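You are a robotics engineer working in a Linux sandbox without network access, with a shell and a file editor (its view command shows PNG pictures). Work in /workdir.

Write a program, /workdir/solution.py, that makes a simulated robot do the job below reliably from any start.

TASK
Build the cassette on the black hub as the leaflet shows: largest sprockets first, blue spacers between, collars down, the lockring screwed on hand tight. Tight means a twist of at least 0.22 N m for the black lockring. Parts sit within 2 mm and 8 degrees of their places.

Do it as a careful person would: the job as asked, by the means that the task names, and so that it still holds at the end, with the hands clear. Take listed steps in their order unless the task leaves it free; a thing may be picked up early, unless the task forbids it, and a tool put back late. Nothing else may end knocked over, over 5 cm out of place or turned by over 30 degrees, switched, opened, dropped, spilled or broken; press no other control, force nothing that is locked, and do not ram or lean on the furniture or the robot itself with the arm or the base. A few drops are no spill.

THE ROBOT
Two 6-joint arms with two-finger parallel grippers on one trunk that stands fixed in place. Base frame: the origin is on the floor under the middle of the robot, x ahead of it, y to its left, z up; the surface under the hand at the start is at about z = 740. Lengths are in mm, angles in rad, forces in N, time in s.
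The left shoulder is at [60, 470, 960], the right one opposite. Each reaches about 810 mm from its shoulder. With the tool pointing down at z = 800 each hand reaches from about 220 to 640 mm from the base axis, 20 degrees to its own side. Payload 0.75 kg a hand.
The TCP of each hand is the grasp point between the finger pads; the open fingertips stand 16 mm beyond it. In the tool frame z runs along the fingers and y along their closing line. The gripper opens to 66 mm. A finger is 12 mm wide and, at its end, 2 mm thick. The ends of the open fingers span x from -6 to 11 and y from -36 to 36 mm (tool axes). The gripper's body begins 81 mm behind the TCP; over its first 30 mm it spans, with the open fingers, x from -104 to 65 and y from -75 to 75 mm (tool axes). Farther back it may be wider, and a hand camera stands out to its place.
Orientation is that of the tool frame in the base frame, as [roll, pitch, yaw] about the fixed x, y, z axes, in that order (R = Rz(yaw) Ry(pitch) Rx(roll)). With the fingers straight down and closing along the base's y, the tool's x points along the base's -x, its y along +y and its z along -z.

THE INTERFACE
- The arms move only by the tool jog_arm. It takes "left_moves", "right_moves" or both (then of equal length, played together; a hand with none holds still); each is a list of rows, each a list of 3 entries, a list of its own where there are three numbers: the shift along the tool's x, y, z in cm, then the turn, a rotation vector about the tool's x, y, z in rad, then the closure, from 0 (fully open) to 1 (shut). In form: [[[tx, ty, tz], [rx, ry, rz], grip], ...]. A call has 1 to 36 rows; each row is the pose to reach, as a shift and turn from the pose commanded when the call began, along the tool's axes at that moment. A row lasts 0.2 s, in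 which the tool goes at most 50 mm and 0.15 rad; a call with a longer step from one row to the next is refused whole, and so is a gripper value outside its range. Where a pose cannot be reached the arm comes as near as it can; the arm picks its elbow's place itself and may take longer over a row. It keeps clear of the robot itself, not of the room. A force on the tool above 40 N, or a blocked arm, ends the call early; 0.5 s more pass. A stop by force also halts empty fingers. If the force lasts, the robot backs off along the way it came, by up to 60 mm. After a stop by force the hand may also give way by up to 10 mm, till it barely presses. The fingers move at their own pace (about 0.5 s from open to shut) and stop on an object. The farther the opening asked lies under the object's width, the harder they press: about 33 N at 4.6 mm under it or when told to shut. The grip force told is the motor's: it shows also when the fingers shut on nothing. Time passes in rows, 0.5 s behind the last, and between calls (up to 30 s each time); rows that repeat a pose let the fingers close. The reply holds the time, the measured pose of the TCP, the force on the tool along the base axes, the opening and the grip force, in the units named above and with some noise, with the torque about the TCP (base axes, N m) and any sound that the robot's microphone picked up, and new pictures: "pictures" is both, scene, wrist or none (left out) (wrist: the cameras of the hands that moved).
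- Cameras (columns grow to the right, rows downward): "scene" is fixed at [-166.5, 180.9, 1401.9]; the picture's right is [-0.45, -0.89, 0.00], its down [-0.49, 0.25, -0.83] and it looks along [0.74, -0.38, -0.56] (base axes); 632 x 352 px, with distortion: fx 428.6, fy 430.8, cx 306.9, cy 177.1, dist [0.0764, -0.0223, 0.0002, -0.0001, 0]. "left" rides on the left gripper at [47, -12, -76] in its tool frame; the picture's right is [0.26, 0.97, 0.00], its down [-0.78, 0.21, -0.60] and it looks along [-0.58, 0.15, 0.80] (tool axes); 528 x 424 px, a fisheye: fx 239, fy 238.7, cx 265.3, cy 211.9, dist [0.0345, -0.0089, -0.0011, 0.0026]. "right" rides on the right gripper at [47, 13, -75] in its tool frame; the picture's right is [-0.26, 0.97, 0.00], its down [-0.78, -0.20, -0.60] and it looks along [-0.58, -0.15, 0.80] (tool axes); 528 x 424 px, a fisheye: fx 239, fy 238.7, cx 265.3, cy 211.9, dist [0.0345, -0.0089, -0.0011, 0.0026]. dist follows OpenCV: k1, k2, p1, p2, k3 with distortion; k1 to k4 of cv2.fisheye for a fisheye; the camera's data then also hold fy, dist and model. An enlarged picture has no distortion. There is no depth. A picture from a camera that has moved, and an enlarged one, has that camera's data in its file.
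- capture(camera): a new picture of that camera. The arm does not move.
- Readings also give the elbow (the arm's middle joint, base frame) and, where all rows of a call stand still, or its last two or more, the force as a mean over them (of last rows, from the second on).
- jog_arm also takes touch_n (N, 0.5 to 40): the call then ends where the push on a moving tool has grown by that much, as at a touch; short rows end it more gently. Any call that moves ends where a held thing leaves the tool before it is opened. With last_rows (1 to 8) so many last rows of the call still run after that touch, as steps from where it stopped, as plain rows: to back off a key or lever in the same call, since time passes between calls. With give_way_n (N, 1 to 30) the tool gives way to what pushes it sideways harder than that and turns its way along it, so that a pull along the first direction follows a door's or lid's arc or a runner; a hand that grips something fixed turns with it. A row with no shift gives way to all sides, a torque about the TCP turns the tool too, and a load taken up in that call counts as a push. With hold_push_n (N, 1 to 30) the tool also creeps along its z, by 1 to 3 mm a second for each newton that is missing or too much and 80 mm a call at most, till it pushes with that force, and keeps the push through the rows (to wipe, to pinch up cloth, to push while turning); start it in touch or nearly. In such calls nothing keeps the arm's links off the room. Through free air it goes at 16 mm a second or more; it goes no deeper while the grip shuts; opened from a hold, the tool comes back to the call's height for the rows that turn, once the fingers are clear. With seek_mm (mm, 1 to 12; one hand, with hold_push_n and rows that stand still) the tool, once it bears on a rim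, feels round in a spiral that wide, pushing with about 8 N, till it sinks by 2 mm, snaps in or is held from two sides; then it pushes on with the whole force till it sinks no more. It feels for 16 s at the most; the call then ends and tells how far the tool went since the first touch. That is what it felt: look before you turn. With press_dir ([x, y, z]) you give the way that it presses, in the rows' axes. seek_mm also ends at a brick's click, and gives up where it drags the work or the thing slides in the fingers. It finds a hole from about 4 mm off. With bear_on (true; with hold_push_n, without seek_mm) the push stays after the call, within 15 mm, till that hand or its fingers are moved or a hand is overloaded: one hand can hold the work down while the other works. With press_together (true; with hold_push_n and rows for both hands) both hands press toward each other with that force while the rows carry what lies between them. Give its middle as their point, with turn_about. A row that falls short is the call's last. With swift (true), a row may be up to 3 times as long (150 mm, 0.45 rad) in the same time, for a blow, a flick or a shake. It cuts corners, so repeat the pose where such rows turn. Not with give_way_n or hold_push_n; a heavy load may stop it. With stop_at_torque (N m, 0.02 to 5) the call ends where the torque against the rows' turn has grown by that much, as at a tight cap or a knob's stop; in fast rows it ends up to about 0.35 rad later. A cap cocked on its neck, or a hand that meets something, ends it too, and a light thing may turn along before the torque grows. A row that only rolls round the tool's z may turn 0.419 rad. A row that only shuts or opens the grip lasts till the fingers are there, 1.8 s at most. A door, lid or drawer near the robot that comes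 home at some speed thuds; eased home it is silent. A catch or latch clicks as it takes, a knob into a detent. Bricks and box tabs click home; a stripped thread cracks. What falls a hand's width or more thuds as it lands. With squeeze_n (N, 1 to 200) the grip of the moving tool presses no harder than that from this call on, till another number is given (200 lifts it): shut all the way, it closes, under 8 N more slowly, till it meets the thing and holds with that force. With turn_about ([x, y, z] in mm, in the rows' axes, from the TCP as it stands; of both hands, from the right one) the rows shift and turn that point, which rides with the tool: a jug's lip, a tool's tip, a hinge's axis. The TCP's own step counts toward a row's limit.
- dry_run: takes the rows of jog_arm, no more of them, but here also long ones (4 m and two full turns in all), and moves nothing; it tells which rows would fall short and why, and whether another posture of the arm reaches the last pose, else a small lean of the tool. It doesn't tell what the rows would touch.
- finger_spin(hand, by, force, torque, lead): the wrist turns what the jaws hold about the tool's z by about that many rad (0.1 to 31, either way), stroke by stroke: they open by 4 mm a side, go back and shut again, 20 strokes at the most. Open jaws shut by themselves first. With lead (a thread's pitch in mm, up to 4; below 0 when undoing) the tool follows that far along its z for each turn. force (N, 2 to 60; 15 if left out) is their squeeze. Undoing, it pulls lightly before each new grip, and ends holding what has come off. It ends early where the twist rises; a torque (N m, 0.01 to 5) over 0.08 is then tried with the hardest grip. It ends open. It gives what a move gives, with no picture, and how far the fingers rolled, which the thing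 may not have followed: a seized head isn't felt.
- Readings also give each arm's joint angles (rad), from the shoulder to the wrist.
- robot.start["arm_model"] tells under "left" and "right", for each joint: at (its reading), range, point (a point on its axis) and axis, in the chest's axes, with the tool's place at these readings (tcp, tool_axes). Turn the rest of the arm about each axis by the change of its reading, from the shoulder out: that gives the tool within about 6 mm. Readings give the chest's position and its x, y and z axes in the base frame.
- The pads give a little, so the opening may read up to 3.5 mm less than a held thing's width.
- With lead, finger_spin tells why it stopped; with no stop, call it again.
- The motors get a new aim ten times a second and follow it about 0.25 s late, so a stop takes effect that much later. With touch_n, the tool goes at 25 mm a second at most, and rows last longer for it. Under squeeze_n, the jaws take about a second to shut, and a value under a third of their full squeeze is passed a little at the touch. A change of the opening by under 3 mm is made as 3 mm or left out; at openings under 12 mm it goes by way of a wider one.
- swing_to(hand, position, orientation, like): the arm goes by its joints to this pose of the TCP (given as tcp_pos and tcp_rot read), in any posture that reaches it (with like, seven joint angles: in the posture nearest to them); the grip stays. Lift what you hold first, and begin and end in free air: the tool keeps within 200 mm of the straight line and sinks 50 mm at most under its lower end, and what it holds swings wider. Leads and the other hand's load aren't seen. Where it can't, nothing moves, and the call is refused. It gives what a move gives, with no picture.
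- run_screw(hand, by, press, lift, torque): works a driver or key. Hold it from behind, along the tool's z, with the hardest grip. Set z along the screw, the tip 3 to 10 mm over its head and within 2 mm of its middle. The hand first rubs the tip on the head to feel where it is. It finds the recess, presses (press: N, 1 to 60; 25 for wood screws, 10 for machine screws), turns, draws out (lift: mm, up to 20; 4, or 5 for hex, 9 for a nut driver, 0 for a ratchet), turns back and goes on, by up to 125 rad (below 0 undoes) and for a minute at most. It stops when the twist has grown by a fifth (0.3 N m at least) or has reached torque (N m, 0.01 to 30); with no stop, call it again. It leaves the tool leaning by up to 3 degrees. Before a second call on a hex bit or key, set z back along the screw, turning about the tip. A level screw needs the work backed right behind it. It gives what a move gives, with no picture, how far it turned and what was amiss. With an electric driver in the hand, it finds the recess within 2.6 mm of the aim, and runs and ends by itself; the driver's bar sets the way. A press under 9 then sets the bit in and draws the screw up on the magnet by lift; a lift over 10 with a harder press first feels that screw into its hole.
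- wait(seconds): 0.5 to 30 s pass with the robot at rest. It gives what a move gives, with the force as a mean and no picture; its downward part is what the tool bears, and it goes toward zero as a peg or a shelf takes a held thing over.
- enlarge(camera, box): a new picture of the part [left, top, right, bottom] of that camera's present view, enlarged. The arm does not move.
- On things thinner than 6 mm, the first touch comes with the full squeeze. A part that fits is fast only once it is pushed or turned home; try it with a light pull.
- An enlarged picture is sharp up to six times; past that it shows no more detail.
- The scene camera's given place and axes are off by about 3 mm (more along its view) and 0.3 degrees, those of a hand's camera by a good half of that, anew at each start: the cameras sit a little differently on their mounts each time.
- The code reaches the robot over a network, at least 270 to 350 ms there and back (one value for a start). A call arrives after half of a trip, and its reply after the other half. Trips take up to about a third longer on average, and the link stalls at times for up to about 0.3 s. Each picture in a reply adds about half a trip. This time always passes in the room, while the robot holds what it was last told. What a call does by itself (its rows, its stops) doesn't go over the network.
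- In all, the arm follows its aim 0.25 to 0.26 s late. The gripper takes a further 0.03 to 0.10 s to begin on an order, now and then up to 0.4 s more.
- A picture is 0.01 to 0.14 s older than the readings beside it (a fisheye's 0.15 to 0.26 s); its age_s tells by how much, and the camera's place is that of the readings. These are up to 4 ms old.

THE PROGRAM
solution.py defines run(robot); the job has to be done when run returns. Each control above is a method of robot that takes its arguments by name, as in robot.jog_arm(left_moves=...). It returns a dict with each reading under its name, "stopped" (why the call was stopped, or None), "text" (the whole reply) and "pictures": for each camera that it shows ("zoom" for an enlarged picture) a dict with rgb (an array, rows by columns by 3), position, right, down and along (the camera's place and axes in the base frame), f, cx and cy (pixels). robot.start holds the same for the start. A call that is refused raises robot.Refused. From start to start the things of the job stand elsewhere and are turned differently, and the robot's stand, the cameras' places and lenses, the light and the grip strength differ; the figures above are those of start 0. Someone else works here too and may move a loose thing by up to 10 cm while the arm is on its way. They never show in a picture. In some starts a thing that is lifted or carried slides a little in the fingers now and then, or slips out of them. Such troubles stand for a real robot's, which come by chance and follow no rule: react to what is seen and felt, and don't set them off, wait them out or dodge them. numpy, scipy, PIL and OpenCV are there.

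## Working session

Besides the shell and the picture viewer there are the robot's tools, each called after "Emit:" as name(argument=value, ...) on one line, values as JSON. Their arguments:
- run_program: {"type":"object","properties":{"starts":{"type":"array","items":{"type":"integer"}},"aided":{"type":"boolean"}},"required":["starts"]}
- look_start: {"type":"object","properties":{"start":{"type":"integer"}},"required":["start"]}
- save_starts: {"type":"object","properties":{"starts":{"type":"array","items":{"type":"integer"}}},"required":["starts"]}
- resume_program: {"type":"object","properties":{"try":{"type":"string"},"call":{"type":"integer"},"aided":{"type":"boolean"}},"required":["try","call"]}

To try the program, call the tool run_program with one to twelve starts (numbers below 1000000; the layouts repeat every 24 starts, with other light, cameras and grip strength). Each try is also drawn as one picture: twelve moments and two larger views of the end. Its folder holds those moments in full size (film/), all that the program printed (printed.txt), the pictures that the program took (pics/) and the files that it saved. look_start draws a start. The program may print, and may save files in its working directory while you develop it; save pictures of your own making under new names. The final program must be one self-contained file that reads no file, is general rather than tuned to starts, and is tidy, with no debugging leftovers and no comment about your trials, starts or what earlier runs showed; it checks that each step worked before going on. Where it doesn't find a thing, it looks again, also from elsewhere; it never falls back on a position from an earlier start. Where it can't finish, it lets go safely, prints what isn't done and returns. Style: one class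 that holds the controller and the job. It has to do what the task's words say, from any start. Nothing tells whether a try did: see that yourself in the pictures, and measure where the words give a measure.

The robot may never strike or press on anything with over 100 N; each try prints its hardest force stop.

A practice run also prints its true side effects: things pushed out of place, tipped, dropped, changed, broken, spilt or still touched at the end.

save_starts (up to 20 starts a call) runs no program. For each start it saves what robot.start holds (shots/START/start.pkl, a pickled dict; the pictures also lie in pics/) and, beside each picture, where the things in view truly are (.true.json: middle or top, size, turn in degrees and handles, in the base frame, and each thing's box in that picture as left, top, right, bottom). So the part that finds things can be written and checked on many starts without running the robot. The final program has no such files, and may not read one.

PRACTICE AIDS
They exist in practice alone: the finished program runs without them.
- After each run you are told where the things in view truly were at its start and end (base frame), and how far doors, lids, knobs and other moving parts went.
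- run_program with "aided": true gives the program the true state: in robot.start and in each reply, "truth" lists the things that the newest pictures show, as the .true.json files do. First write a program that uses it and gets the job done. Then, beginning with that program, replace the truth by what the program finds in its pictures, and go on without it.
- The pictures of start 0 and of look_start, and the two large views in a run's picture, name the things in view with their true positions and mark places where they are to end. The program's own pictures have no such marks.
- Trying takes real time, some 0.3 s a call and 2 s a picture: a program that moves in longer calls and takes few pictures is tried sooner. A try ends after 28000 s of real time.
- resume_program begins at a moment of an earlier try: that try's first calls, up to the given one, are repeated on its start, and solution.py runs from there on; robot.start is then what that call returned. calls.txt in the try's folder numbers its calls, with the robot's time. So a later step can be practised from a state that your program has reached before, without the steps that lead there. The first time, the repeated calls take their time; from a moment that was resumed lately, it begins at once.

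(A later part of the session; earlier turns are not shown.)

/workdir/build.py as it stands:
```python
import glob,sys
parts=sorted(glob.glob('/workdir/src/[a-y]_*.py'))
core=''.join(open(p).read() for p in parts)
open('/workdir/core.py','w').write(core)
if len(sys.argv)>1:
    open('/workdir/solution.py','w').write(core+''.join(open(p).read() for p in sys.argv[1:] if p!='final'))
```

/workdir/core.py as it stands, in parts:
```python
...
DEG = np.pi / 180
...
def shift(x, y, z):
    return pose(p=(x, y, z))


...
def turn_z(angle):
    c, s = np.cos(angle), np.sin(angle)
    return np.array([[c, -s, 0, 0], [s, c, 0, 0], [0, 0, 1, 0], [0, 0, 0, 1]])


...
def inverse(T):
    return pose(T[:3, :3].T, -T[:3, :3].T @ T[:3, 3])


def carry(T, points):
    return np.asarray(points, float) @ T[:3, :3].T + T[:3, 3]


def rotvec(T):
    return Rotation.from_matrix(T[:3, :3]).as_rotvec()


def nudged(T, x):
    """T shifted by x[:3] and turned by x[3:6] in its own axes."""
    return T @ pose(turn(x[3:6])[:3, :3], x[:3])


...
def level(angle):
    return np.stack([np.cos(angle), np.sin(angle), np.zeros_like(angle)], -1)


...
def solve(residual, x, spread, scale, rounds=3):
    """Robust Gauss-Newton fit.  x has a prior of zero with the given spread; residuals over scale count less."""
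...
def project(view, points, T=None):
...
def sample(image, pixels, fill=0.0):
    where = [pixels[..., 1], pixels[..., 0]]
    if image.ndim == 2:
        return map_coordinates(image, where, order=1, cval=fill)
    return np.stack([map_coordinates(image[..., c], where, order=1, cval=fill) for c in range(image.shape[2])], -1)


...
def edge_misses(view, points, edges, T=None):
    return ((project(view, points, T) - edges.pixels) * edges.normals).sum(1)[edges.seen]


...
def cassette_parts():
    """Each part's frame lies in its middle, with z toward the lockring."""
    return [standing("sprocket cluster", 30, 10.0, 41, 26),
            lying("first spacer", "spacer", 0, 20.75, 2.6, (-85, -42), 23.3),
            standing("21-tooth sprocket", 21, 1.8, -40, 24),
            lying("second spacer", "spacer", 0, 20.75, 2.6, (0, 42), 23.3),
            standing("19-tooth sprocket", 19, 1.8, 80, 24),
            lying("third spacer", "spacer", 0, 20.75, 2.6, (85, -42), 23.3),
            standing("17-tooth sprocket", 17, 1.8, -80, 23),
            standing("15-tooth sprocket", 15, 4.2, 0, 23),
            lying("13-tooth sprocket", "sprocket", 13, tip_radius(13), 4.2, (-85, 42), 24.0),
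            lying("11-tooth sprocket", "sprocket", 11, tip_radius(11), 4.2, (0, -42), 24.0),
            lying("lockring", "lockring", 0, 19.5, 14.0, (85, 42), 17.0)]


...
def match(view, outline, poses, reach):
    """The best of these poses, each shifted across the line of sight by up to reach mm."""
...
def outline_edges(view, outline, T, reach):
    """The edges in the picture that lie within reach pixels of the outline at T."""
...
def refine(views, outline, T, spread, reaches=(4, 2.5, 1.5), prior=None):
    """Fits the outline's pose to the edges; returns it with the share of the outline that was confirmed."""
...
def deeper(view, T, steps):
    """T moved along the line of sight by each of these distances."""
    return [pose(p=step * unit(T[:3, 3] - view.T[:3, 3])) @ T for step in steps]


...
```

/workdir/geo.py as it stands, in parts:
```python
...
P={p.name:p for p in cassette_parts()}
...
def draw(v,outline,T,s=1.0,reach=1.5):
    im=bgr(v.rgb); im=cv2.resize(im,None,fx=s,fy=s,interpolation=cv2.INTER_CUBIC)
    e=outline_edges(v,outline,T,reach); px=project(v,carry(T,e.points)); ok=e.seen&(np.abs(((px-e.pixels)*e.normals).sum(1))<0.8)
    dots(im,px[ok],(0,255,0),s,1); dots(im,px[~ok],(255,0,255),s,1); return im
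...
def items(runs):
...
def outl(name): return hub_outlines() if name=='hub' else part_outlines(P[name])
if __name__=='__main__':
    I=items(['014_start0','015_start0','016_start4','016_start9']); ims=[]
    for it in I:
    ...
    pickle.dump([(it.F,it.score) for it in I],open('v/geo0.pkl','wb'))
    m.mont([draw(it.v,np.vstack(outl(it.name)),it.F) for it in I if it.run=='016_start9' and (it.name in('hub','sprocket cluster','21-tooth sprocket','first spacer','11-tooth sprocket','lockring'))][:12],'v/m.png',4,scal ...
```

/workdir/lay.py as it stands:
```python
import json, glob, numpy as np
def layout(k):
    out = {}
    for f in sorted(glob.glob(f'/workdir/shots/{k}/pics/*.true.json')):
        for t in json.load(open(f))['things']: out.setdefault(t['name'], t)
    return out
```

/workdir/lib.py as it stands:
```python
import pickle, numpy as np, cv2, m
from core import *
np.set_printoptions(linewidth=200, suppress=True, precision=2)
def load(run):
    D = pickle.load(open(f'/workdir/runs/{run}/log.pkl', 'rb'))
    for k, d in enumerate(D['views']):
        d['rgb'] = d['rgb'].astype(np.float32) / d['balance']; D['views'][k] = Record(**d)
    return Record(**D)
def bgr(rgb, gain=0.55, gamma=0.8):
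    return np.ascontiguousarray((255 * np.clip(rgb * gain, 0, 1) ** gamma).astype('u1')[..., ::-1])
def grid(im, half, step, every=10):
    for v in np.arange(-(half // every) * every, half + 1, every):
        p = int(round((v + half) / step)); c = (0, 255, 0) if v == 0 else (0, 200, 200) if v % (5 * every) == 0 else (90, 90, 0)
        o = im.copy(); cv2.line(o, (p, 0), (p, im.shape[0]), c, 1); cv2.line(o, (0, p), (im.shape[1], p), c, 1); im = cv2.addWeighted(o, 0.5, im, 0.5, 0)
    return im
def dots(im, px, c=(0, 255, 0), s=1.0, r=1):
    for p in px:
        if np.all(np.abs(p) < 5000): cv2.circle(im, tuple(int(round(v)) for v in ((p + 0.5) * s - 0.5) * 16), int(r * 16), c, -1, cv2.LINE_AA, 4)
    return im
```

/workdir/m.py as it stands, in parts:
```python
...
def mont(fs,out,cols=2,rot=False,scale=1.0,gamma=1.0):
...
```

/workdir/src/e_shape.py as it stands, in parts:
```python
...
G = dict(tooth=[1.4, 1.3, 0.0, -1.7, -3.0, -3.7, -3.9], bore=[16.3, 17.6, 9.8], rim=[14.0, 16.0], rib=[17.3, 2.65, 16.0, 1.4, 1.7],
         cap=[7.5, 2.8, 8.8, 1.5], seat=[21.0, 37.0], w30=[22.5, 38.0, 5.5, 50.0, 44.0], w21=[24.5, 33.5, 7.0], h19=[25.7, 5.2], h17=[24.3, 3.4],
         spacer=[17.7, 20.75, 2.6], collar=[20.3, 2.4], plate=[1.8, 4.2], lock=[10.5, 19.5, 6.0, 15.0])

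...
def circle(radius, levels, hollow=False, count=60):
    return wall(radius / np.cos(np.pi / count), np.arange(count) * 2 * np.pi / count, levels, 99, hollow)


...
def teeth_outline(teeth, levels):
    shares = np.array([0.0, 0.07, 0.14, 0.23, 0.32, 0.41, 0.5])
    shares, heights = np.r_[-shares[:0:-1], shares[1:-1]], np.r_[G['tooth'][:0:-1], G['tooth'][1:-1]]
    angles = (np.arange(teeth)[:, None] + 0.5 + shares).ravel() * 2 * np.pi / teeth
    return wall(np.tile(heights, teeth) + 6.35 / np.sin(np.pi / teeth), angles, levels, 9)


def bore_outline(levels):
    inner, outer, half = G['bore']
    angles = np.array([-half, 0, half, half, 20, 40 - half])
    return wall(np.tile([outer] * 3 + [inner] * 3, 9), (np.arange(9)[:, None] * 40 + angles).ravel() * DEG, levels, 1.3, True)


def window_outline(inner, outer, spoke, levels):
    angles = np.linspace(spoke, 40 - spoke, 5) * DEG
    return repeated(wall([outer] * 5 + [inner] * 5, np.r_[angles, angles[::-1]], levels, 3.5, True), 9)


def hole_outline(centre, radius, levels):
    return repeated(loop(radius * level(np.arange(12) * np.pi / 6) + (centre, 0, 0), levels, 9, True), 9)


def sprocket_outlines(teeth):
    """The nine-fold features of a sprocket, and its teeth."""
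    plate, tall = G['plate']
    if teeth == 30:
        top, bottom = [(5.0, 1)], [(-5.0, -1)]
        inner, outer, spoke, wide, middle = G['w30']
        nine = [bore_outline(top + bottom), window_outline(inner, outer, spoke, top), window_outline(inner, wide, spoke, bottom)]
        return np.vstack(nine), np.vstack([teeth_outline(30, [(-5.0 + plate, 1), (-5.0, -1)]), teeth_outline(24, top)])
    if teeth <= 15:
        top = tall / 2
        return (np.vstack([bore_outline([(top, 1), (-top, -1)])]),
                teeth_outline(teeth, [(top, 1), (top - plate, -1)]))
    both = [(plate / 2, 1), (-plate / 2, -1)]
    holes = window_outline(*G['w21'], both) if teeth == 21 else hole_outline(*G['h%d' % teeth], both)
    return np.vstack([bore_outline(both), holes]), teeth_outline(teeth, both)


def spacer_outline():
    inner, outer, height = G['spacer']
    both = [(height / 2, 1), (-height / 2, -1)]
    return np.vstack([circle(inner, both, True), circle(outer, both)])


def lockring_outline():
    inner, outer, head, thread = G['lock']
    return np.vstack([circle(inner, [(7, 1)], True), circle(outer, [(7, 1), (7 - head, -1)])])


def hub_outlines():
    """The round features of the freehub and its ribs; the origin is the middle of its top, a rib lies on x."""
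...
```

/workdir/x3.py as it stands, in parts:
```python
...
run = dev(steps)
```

View /workdir/v/m.png

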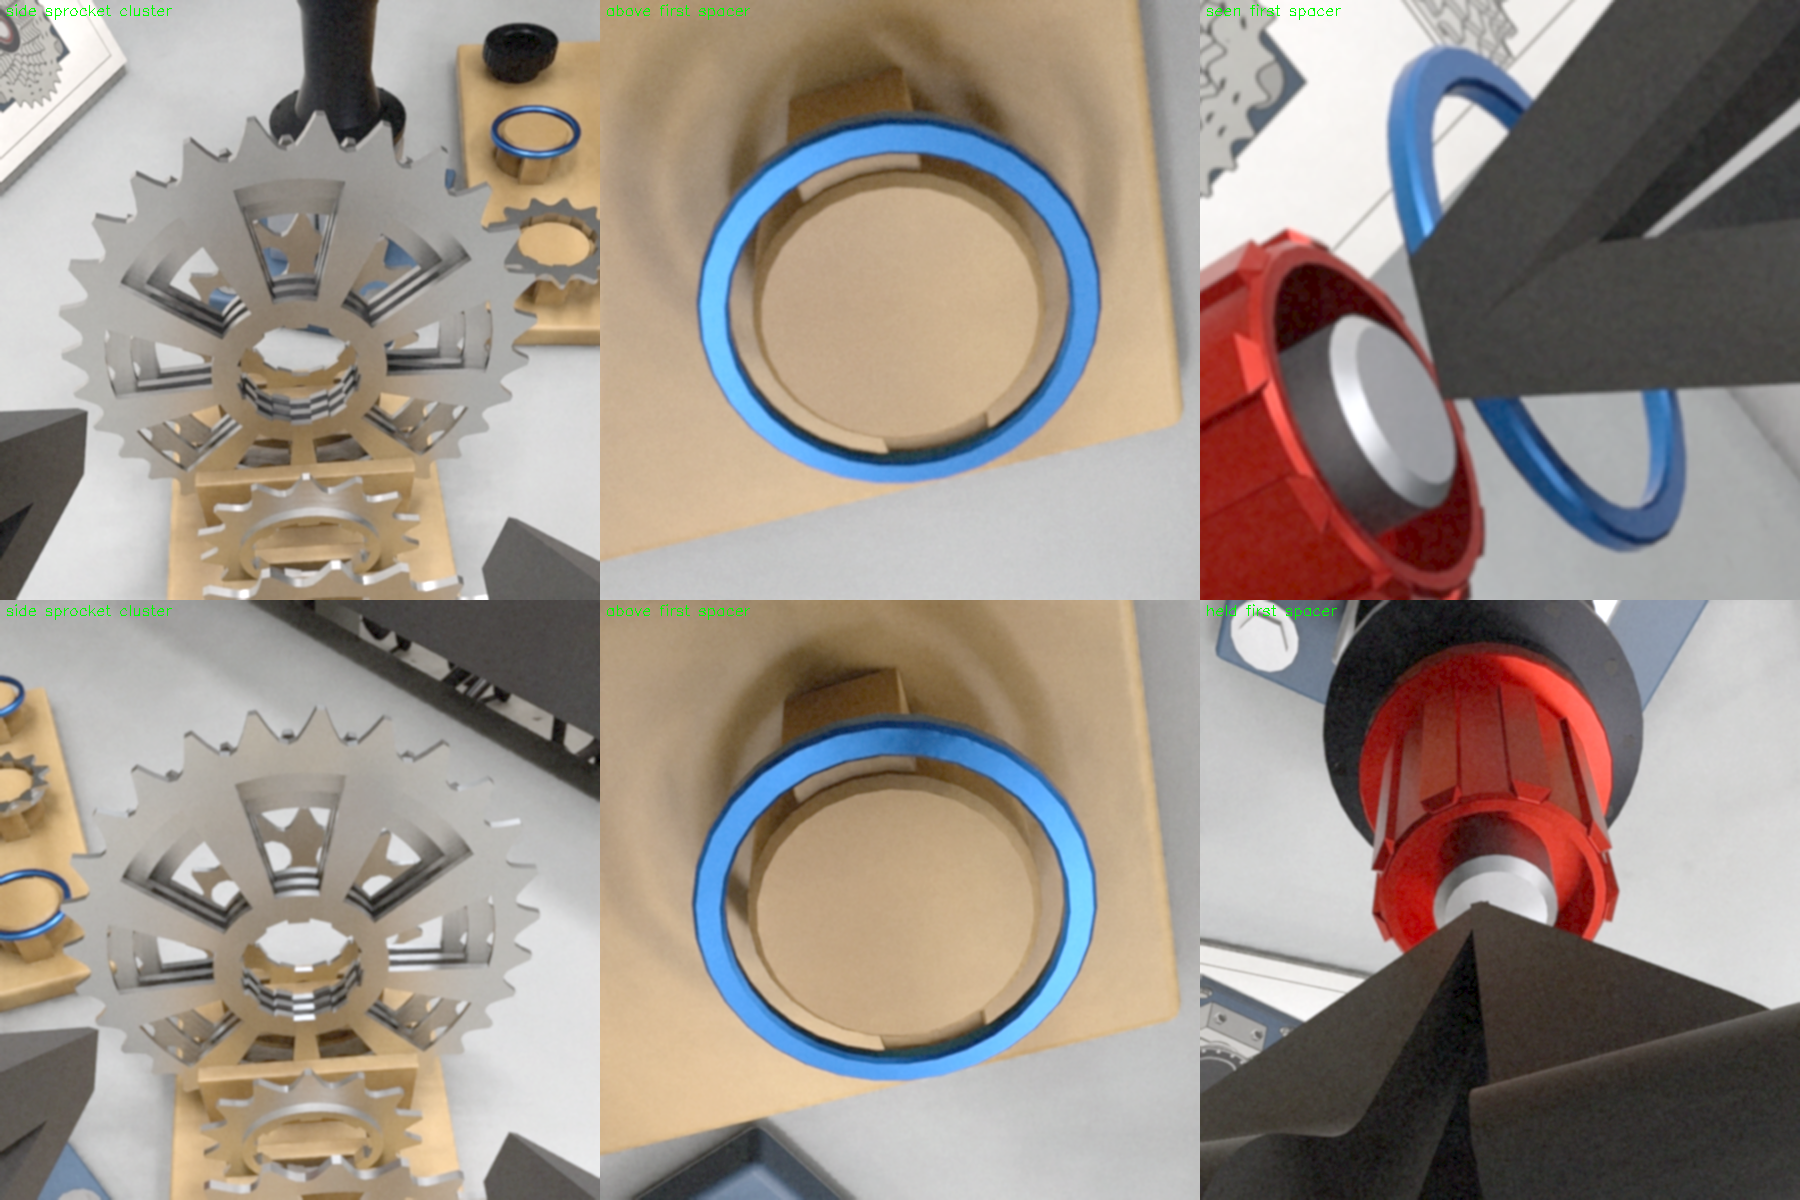

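```bash
cd /workdir && python3 - <<'E'
s=open('src/e_shape.py').read()
a=s.index('def sprocket_outlines'); b=s.index('def spacer_outline')
s=s[:a]+'''def sprocket_outlines(teeth, side=1):
    """The nine-fold features of a sprocket, and its teeth, as they show from above (side 1) or below (-1)."""
    plate, tall, stack = G['plate']
    if teeth == 30:
        inner, small, spoke, wide = G['w30']
        top, bottom = (stack / 2, 1), (-stack / 2, -1)
        face = [top, (stack / 2 - plate, -1)] if side > 0 else [bottom, (plate - stack / 2, 1)]
        rims = [teeth_outline(30, [(plate - stack / 2, 1), bottom])]
        if side > 0:
            rims += [teeth_outline(27, [(plate / 2, 1)]), teeth_outline(24, [top])]
        return np.vstack([bore_outline([top, bottom]), window_outline(inner, small if side > 0 else wide, spoke, face)]), np.vstack(rims)
    if teeth <= 15:
        top = tall / 2
        nine = [bore_outline([(top, 1), (-top, -1)])]
        if side < 0:
            nine.append(circle(G['collar'][0], [(-top, -1)]))
        return np.vstack(nine), teeth_outline(teeth, [(top, 1), (top - plate, -1)])
    both = [(plate / 2, 1), (-plate / 2, -1)]
    holes = window_outline(*G['w21'], both) if teeth == 21 else hole_outline(*G['h%d' % teeth], both)
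    return np.vstack([bore_outline(both), holes]), teeth_outline(teeth, both)


'''+s[b:]
s=s.replace("w30=[22.5, 38.0, 5.5, 50.0, 44.0]","w30=[24.0, 39.0, 7.0, 50.0]").replace("plate=[1.8, 4.2]","plate=[1.8, 4.2, 10.0]").replace("collar=[20.3, 2.4]","collar=[20.3]")
open('src/e_shape.py','w').write(s)
E
python3 build.py
cat > fitg.py <<'E'
from geo import *
import sys, json, os
G=core.G
if os.path.exists('v/G.json'): G.update(json.load(open('v/G.json')))
def outl(it):
    if it.name=='hub': return np.vstack(hub_outlines())
    p=P[it.name]
    if p.kind=='sprocket': return np.vstack(sprocket_outlines(p.teeth,-1 if it.kind=='side' else 1))
    return spacer_outline() if p.kind=='spacer' else lockring_outline()
def bundle(I,keys,reaches,sig=1.0,depth=2.0):
    idx=[(k,i) for k in keys for i in (keys[k] if keys[k] is not None else range(len(G[k])))]
    for reach in reaches:
        cache={}
        def variants(it):
            key=(it.name,it.kind=='side')
            if key not in cache:
                base=outl(it); V=[]
                for k,i in idx:
                    G[k][i]+=1e-4; o=outl(it); G[k][i]-=1e-4
                    V.append((o[:,0]-base[:,0])*1e4 if o.shape==base.shape else 0*base[:,0])
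                cache[key]=base,np.array(V)
            return cache[key]
        H=np.eye(len(idx))/sig**2; g=np.zeros(len(idx)); keep=[]; tot=0; n=0
        for it in I:
            base,V=variants(it); tilt=0.003 if it.name=='hub' or it.kind=='above' else 0.015
            spread=np.array([depth,depth,depth,tilt,tilt,0.1])
            it.F,it.score=refine([it.v],base,it.F,spread,(reach,),prior=it.T0)
            e=outline_edges(it.v,base,it.F,reach)
            lut={tuple(p):k for k,p in enumerate(base[:,0])}; sel=np.array([lut[tuple(p)] for p in e.points])
            f=lambda T,pts: edge_misses(it.v,carry(T,pts),e)
            r=f(it.F,e.points)
            A=np.array([(f(it.F,e.points+1e-3*v[sel])-r)*1e3 for v in V]).T
            B=np.array([(f(nudged(it.F,1e-3*s),e.points)-r)*1e3 for s in np.diag(spread)]).T
            w=1/((0.3+reach/4)**2+r**2)
            d=inverse(it.T0)@it.F; x=np.r_[d[:3,3],rotvec(d)]/spread
            Hb=B.T@(B*w[:,None])+np.eye(6); C=A.T@(B*w[:,None]); gb=B.T@(w*r)+x
            H+=A.T@(A*w[:,None])-C@np.linalg.solve(Hb,C.T); g+=A.T@(w*r)-C@np.linalg.solve(Hb,gb)
            tot+=it.score; n+=1
        dx=-np.linalg.solve(H,g)
        for (k,i),d in zip(idx,dx): G[k][i]+=float(d)*1.3
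    print('score',tot/n,{k:np.round(G[k],2).tolist() for k in keys},'sd',np.sqrt(np.diag(np.linalg.inv(H))).round(2))
def start(runs):
    I=items(runs)
    for it in I:
        v=it.v; full=outl(it)
        if it.name=='hub':
            a=hub_outlines()[0]; T=match(v,a,deeper(v,it.T,np.arange(-9,9.1,1.5)),6); it.T0=it.T
        else:
            if it.kind!='held': it.T=shift(0,0,-2.5)@it.T
            T=match(v,full,[U@turn_z(k*DEG) for U in deeper(v,it.T,np.arange(-6,6.1,2)) for k in np.arange(-4,4.1,1)],5); it.T0=it.T
        it.F=T
    return I
if __name__=='__main__':
    I=start(['014_start0','015_start0','016_start4','016_start9'])
    S=[it for it in I if it.name!='hub' and P[it.name].kind=='sprocket']
    bundle(S,dict(tooth=None,bore=None,w30=None,w21=None,h19=None,h17=None,collar=None,plate=None),(6,6,5,4,4,3,3,2,2,1.5,1.5),depth=3)
    bundle([it for it in I if it.name=='hub'],dict(rim=None,rib=None,cap=None),(6,6,5,4,4,3,3,2,2,1.5,1.5))
    bundle([it for it in I if 'spacer' in it.name],dict(spacer=[0,2]),(6,6,5,4,4,3,3,2,2,1.5,1.5))
    bundle([it for it in I if 'lock' in it.name],dict(lock=[0,2]),(6,6,5,4,4,3,3,2,2,1.5,1.5))
    json.dump(G,open('v/G.json','w'))
    for it in I:
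        d=inverse(it.T)@it.F; print(it.run[-7:],it.kind,it.name,d[:3,3],rotvec(d)/DEG,round(it.score,2))
    m.mont([draw(it.v,outl(it),it.F) for it in I if it.run=='016_start9' and (it.name in('hub','sprocket cluster','17-tooth sprocket','first spacer','11-tooth sprocket','lockring'))][:12],'v/m.png',4,scale=0.85)
E
time python3 fitg.py
```

```text
score 0.6537178524693505 {'tooth': [1.4, 2.0, 0.06, -1.37, -2.97, -3.65, -3.78], 'bore': [16.2, 17.38, 10.32], 'w30': [24.09, 39.62, 7.11, 51.73], 'w21': [24.06, 33.54, 7.12], 'h19': [27.26, 5.68], 'h17': [25.25, 3.64], 'collar': [20.38], 'plate': [1.81, 4.21, 10.44]} sd [1.   0.02 0.03 0.03 0.03 0.03 0.03 0.01 0.01 0.02 0.02 0.02 0.01 0.03 0.02 0.02 0.02 0.02 0.01 0.02 0.01 0.02 0.01 0.01 0.03]
score 0.7319716303185889 {'rim': [13.99, 15.46], 'rib': [17.42, 2.66, 16.13, 1.5, 1.27], 'cap': [7.06, 3.05, 8.56, 1.46]} sd [0.06 0.06 0.07 0.02 0.07 0.03 0.01 0.03 0.02 0.04 0.02]
score 0.6243867825019658 {'spacer': [18.34, 20.75, 3.26]} sd [0.01 0.03]
score 0.6290979033446497 {'lock': [11.24, 19.5, 7.45, 15.0]} sd [0.01 0.06]
_start0 hub hub [-1.35  1.07  1.  ] [-0.    0.04 -0.08] 0.77
_start0 hub hub [-1.8   1.63  1.53] [-0.15 -0.06 -0.14] 0.77
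_start0 hub hub [-2.06  3.68  1.64] [-0.06 -0.13 -0.1 ] 0.76
_start0 hub hub [-0.84  2.12  2.17] [-0.13 -0.06 -0.35] 0.56
_start0 hub hub [-1.45 -3.67  1.31] [ 0.45  0.28 -0.17] 0.73
_start0 hub hub [-0.93  4.6   3.11] [0.58 0.62 0.61] 0.62
_start0 side sprocket cluster [ 1.05 -0.01  0.31] [-0.32  0.65  0.84] 0.58
_start0 side sprocket cluster [ 0.87  0.08 -0.34] [-0.33  0.66  0.77] 0.59
_start0 held sprocket cluster [-3.21 -2.61 -0.38] [-0.45  0.2  -0.92] 0.52
_start0 above first spacer [-1.16 -0.5  -3.24] [-0.12 -0.01  0.03] 0.61
_start4 hub hub [-0.31  2.39  1.18] [0.07 0.04 0.11] 0.8
_start4 hub hub [-0.72  1.63  1.29] [-0.06 -0.11  0.01] 0.78
_start4 side sprocket cluster [ 0.39 -0.34 -0.28] [-0.06  1.07  0.06] 0.59
_start4 held sprocket cluster [-0.3   1.45 -2.35] [-0.2   0.29 -0.05] 0.55
_start4 held sprocket cluster [-0.91  1.15 -2.07] [-0.22  0.21 -0.05] 0.62
_start4 above first spacer [-1.83  0.45 -2.41] [ 0.13 -0.01 -1.72] 0.7
_start4 side 21-tooth sprocket [ 0.37 -2.54 -0.37] [-0.08 -0.06  2.69] 0.58
_start4 held 21-tooth sprocket [-0.41 -0.21 -1.63] [-0.65  0.68  2.82] 0.76
_start4 held 21-tooth sprocket [-0.93 -0.85 -1.69] [-0.56  0.51  2.79] 0.73
_start4 side 19-tooth sprocket [ 0.34 -2.22 -0.62] [-0.05 -0.01  2.59] 0.64
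_start4 held 19-tooth sprocket [-0.09 -0.11 -1.98] [-0.46  0.47  2.63] 0.73
_start4 held 19-tooth sprocket [-1.28 -0.83 -1.28] [-0.5   0.37  2.66] 0.73
_start4 side 17-tooth sprocket [ 0.14 -1.86 -0.06] [-0.06 -0.03  2.46] 0.61
_start4 held 17-tooth sprocket [-0.46  0.71 -2.4 ] [-0.37  0.22  2.65] 0.74
_start4 held 17-tooth sprocket [-1.35  0.12 -2.01] [-0.34  0.17  2.64] 0.72
_start4 side 15-tooth sprocket [-0.11  0.8  -0.73] [-0.06 -0.17 -2.  ] 0.57
_start4 held 15-tooth sprocket [-0.23  2.4  -3.38] [-0.24 -0.06 -1.85] 0.68
_start4 held 15-tooth sprocket [-0.58  1.87 -3.18] [-0.22 -0.3  -1.9 ] 0.77
_start4 above 13-tooth sprocket [-0.63  0.08 -0.57] [ 0.01 -0.06 -0.01] 0.81
_start4 held 13-tooth sprocket [-0.71  0.34 -2.99] [-0.01 -0.11 -0.08] 0.76
_start4 above 11-tooth sprocket [-0.91 -0.09 -0.26] [ 0.08  0.02 -0.07] 0.74
_start4 held 11-tooth sprocket [-1.25 -0.85 -2.42] [-0.    0.11 -0.07] 0.71
_start4 above lockring [-2.28 -0.7  -2.84] [ 0.07 -0.03 -1.77] 0.73
_start4 held lockring [-1.83  0.25 -4.95] [-0.09 -0.04  0.27] 0.58
_start9 hub hub [ 0.21  0.64 -0.03] [ 0.03  0.05 -0.01] 0.77
_start9 hub hub [-0.79  0.96  1.03] [-0.02 -0.   -0.01] 0.76
_start9 side sprocket cluster [ 0.17 -0.33 -0.45] [-0.15  1.23 -0.01] 0.62
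_start9 held sprocket cluster [ 2.26 -1.4  -1.79] [-0.15 -0.17 -0.71] 0.46
_start9 held sprocket cluster [ 1.57 -1.17 -1.62] [-0.29 -0.09 -0.66] 0.55
_start9 above first spacer [-1.69 -0.24 -2.68] [-0.1   0.06  1.36] 0.68
_start9 held first spacer [-1.71  0.84 -4.67] [-0.18 -0.33 -0.37] 0.51
_start9 side 21-tooth sprocket [-0.07 -2.89 -2.01] [-0.07  0.13  2.73] 0.6
_start9 held 21-tooth sprocket [ 1.75 -3.82 -1.43] [-0.01 -0.18  2.05] 0.71
_start9 held 21-tooth sprocket [ 1.11 -3.76 -1.98] [-0.15 -0.12  2.07] 0.7
_start9 side 19-tooth sprocket [ 0.45 -1.22 -2.13] [-0.12 -0.1   2.55] 0.66
_start9 held 19-tooth sprocket [ 3.37 -1.96 -1.23] [-0.23  0.05  2.04] 0.7
_start9 held 19-tooth sprocket [ 2.92 -2.68 -1.11] [-0.45 -0.09  2.05] 0.66
_start9 side 17-tooth sprocket [-0.41 -2.67 -1.69] [-0.15  0.19  2.53] 0.62
_start9 held 17-tooth sprocket [ 1.49 -3.39 -1.1 ] [-0.42 -0.39  1.87] 0.66
_start9 held 17-tooth sprocket [ 0.69 -3.42 -1.21] [-0.46 -0.32  1.92] 0.69
_start9 side 15-tooth sprocket [-0.24  0.55 -2.4 ] [-0.25 -0.19 -2.12] 0.58
_start9 held 15-tooth sprocket [ 1.59 -0.66 -1.81] [-0.19 -0.44 -2.61] 0.58
_start9 held 15-tooth sprocket [ 0.77 -0.19 -1.73] [-0.16 -0.26 -2.61] 0.69
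_start9 above 13-tooth sprocket [-0.73 -0.11 -0.78] [-0.12  0.04  0.02] 0.66
_start9 above 11-tooth sprocket [-0.78 -0.25 -0.31] [-0.02  0.14  0.03] 0.62
_start9 held 11-tooth sprocket [-0.94 -1.34 -2.81] [ 0.11  0.09 -0.01] 0.67
_start9 above lockring [-2.01 -1.05 -3.32] [-0.08  0.06 -3.19] 0.72
_start9 held lockring [-2.16 -2.02 -4.57] [-0.11 -0.89 -3.33] 0.48
real	0m37.474s
user	0m37.347s
sys	0m0.328s
```

View /workdir/v/m.png

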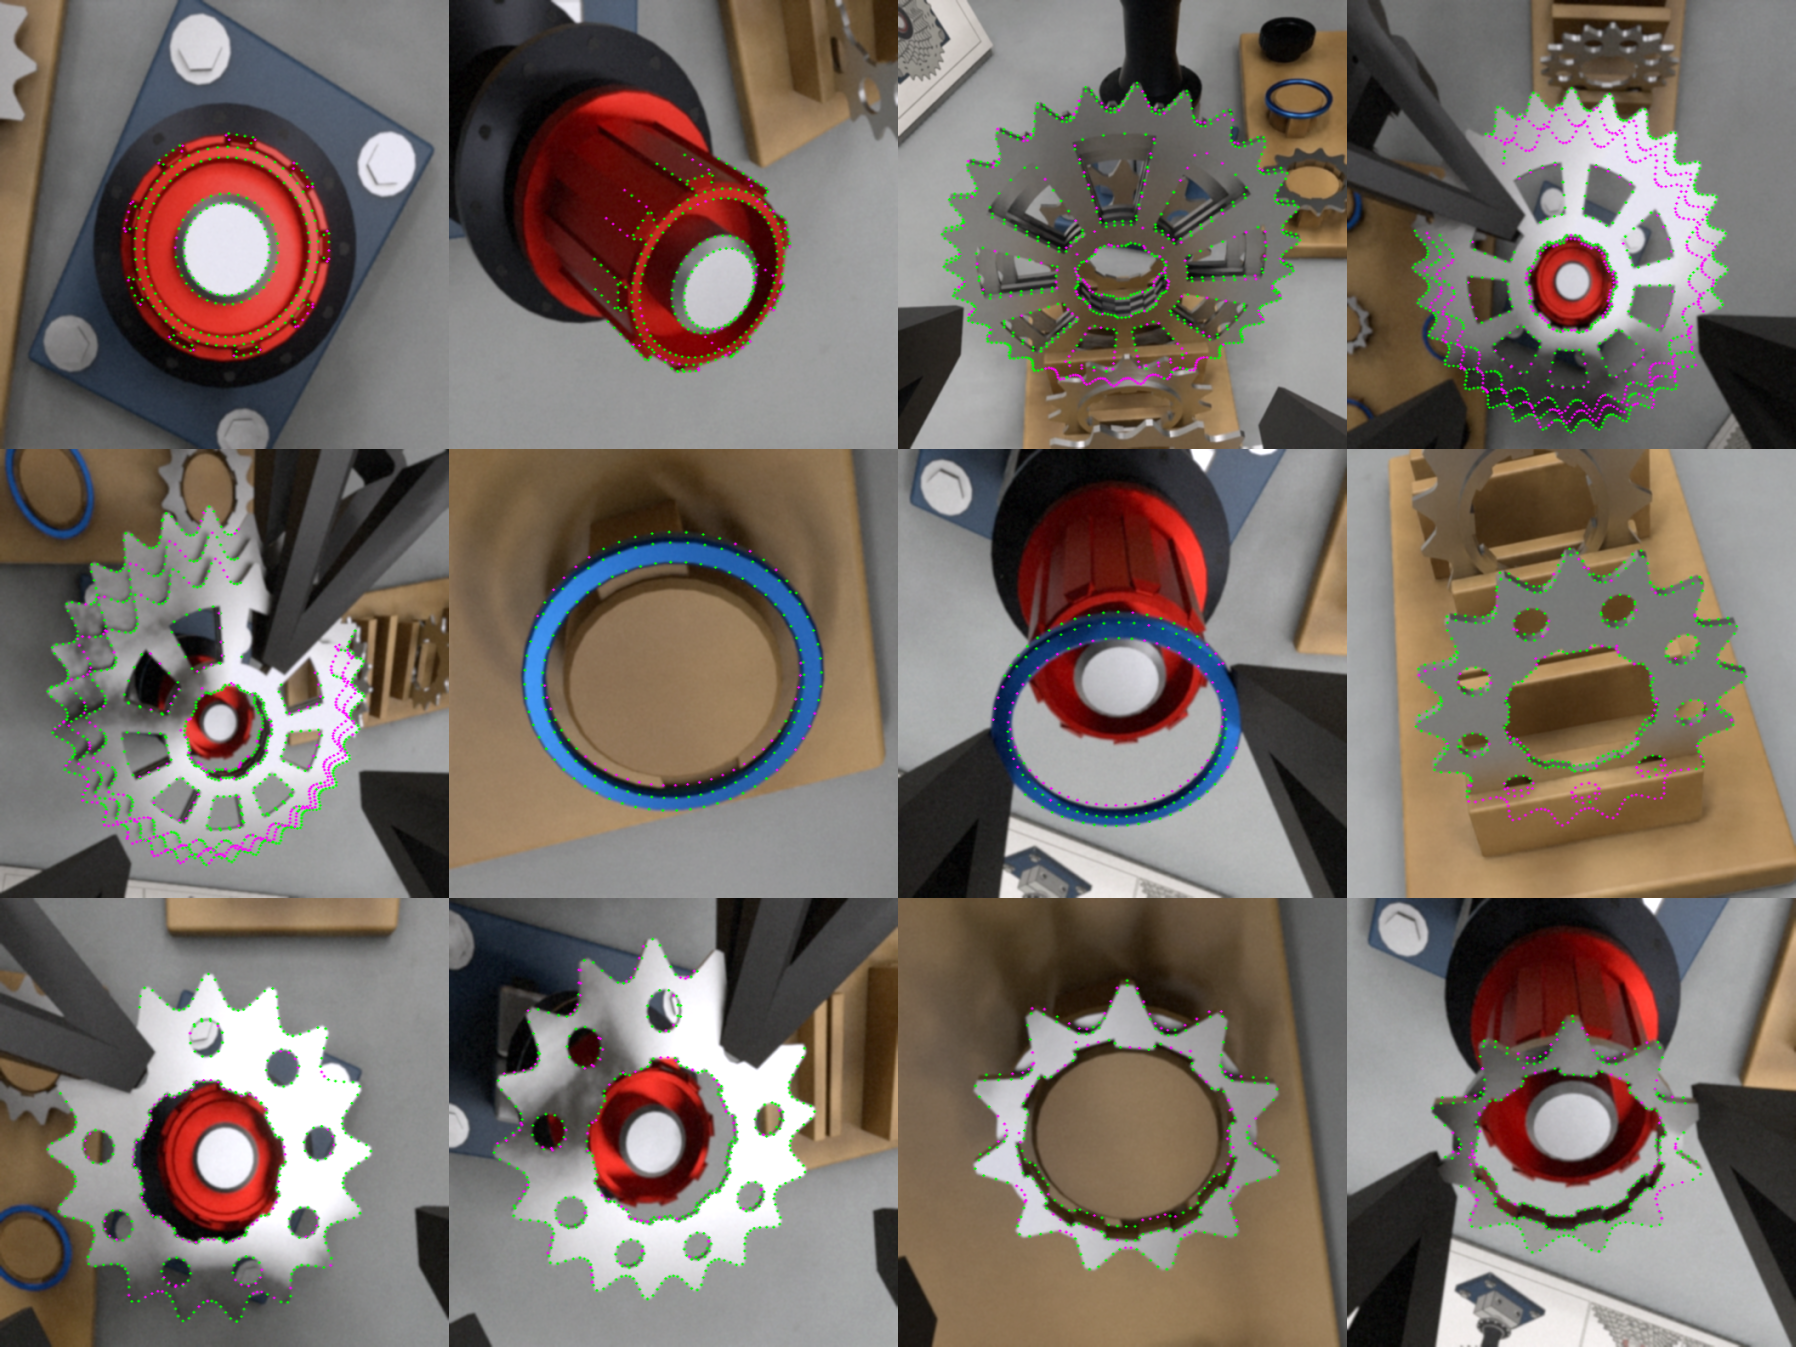

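```bash
cd /workdir && python3 - <<'E'
from lay import *
for n,t in layout(0).items(): print(n,t.get('size'),t.get('middle'),t.get('top'))
E
cat > t3.py <<'E'
from fitg import *
I=start(['016_start4','016_start9'])
ims=[]
for it in I:
    if 'spacer' in it.name or 'lock' in it.name:
        it.F,_=refine([it.v],outl(it),it.F,[3,3,3,.003,.003,0.01])
        top=it.F@shift(0,0,1.63 if 'spacer' in it.name else 7)
        a=np.arange(0,360,0.5)*DEG; r=np.arange(8,30,0.1)
        px=project(it.v,carry(top,r[:,None,None]*level(a)[None])); im=bgr(sample(it.v.rgb,px),0.9,0.5)
        for k in range(0,220,10): im[k,::6]=(0,255,0) if (k//10+8)%5==0 else (0,100,100)
        ims.append(cv2.resize(im,None,fx=1.2,fy=1.5))
m.mont(ims,'v/m.png',2)
E
python3 t3.py
```

```text
sprocket cluster [124.0, 122.0, 10.0] None None
blue spacer [42.0, 41.0, 3.0] None None
twenty-one-tooth sprocket [88.0, 86.0, 2.0] None None
nineteen-tooth sprocket [80.0, 78.0, 2.0] None None
seventeen-tooth sprocket [72.0, 70.0, 2.0] None None
fifteen-tooth sprocket [63.0, 63.0, 4.0] None None
thirteen-tooth sprocket [55.0, 55.0, 4.0] None None
eleven-tooth sprocket [47.0, 47.0, 4.0] None None
black lockring [39.0, 39.0, 14.0] None None
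sprocket holder [210.0, 100.0, 38.0] None None
peg board [236.0, 144.0, 24.0] None None
```

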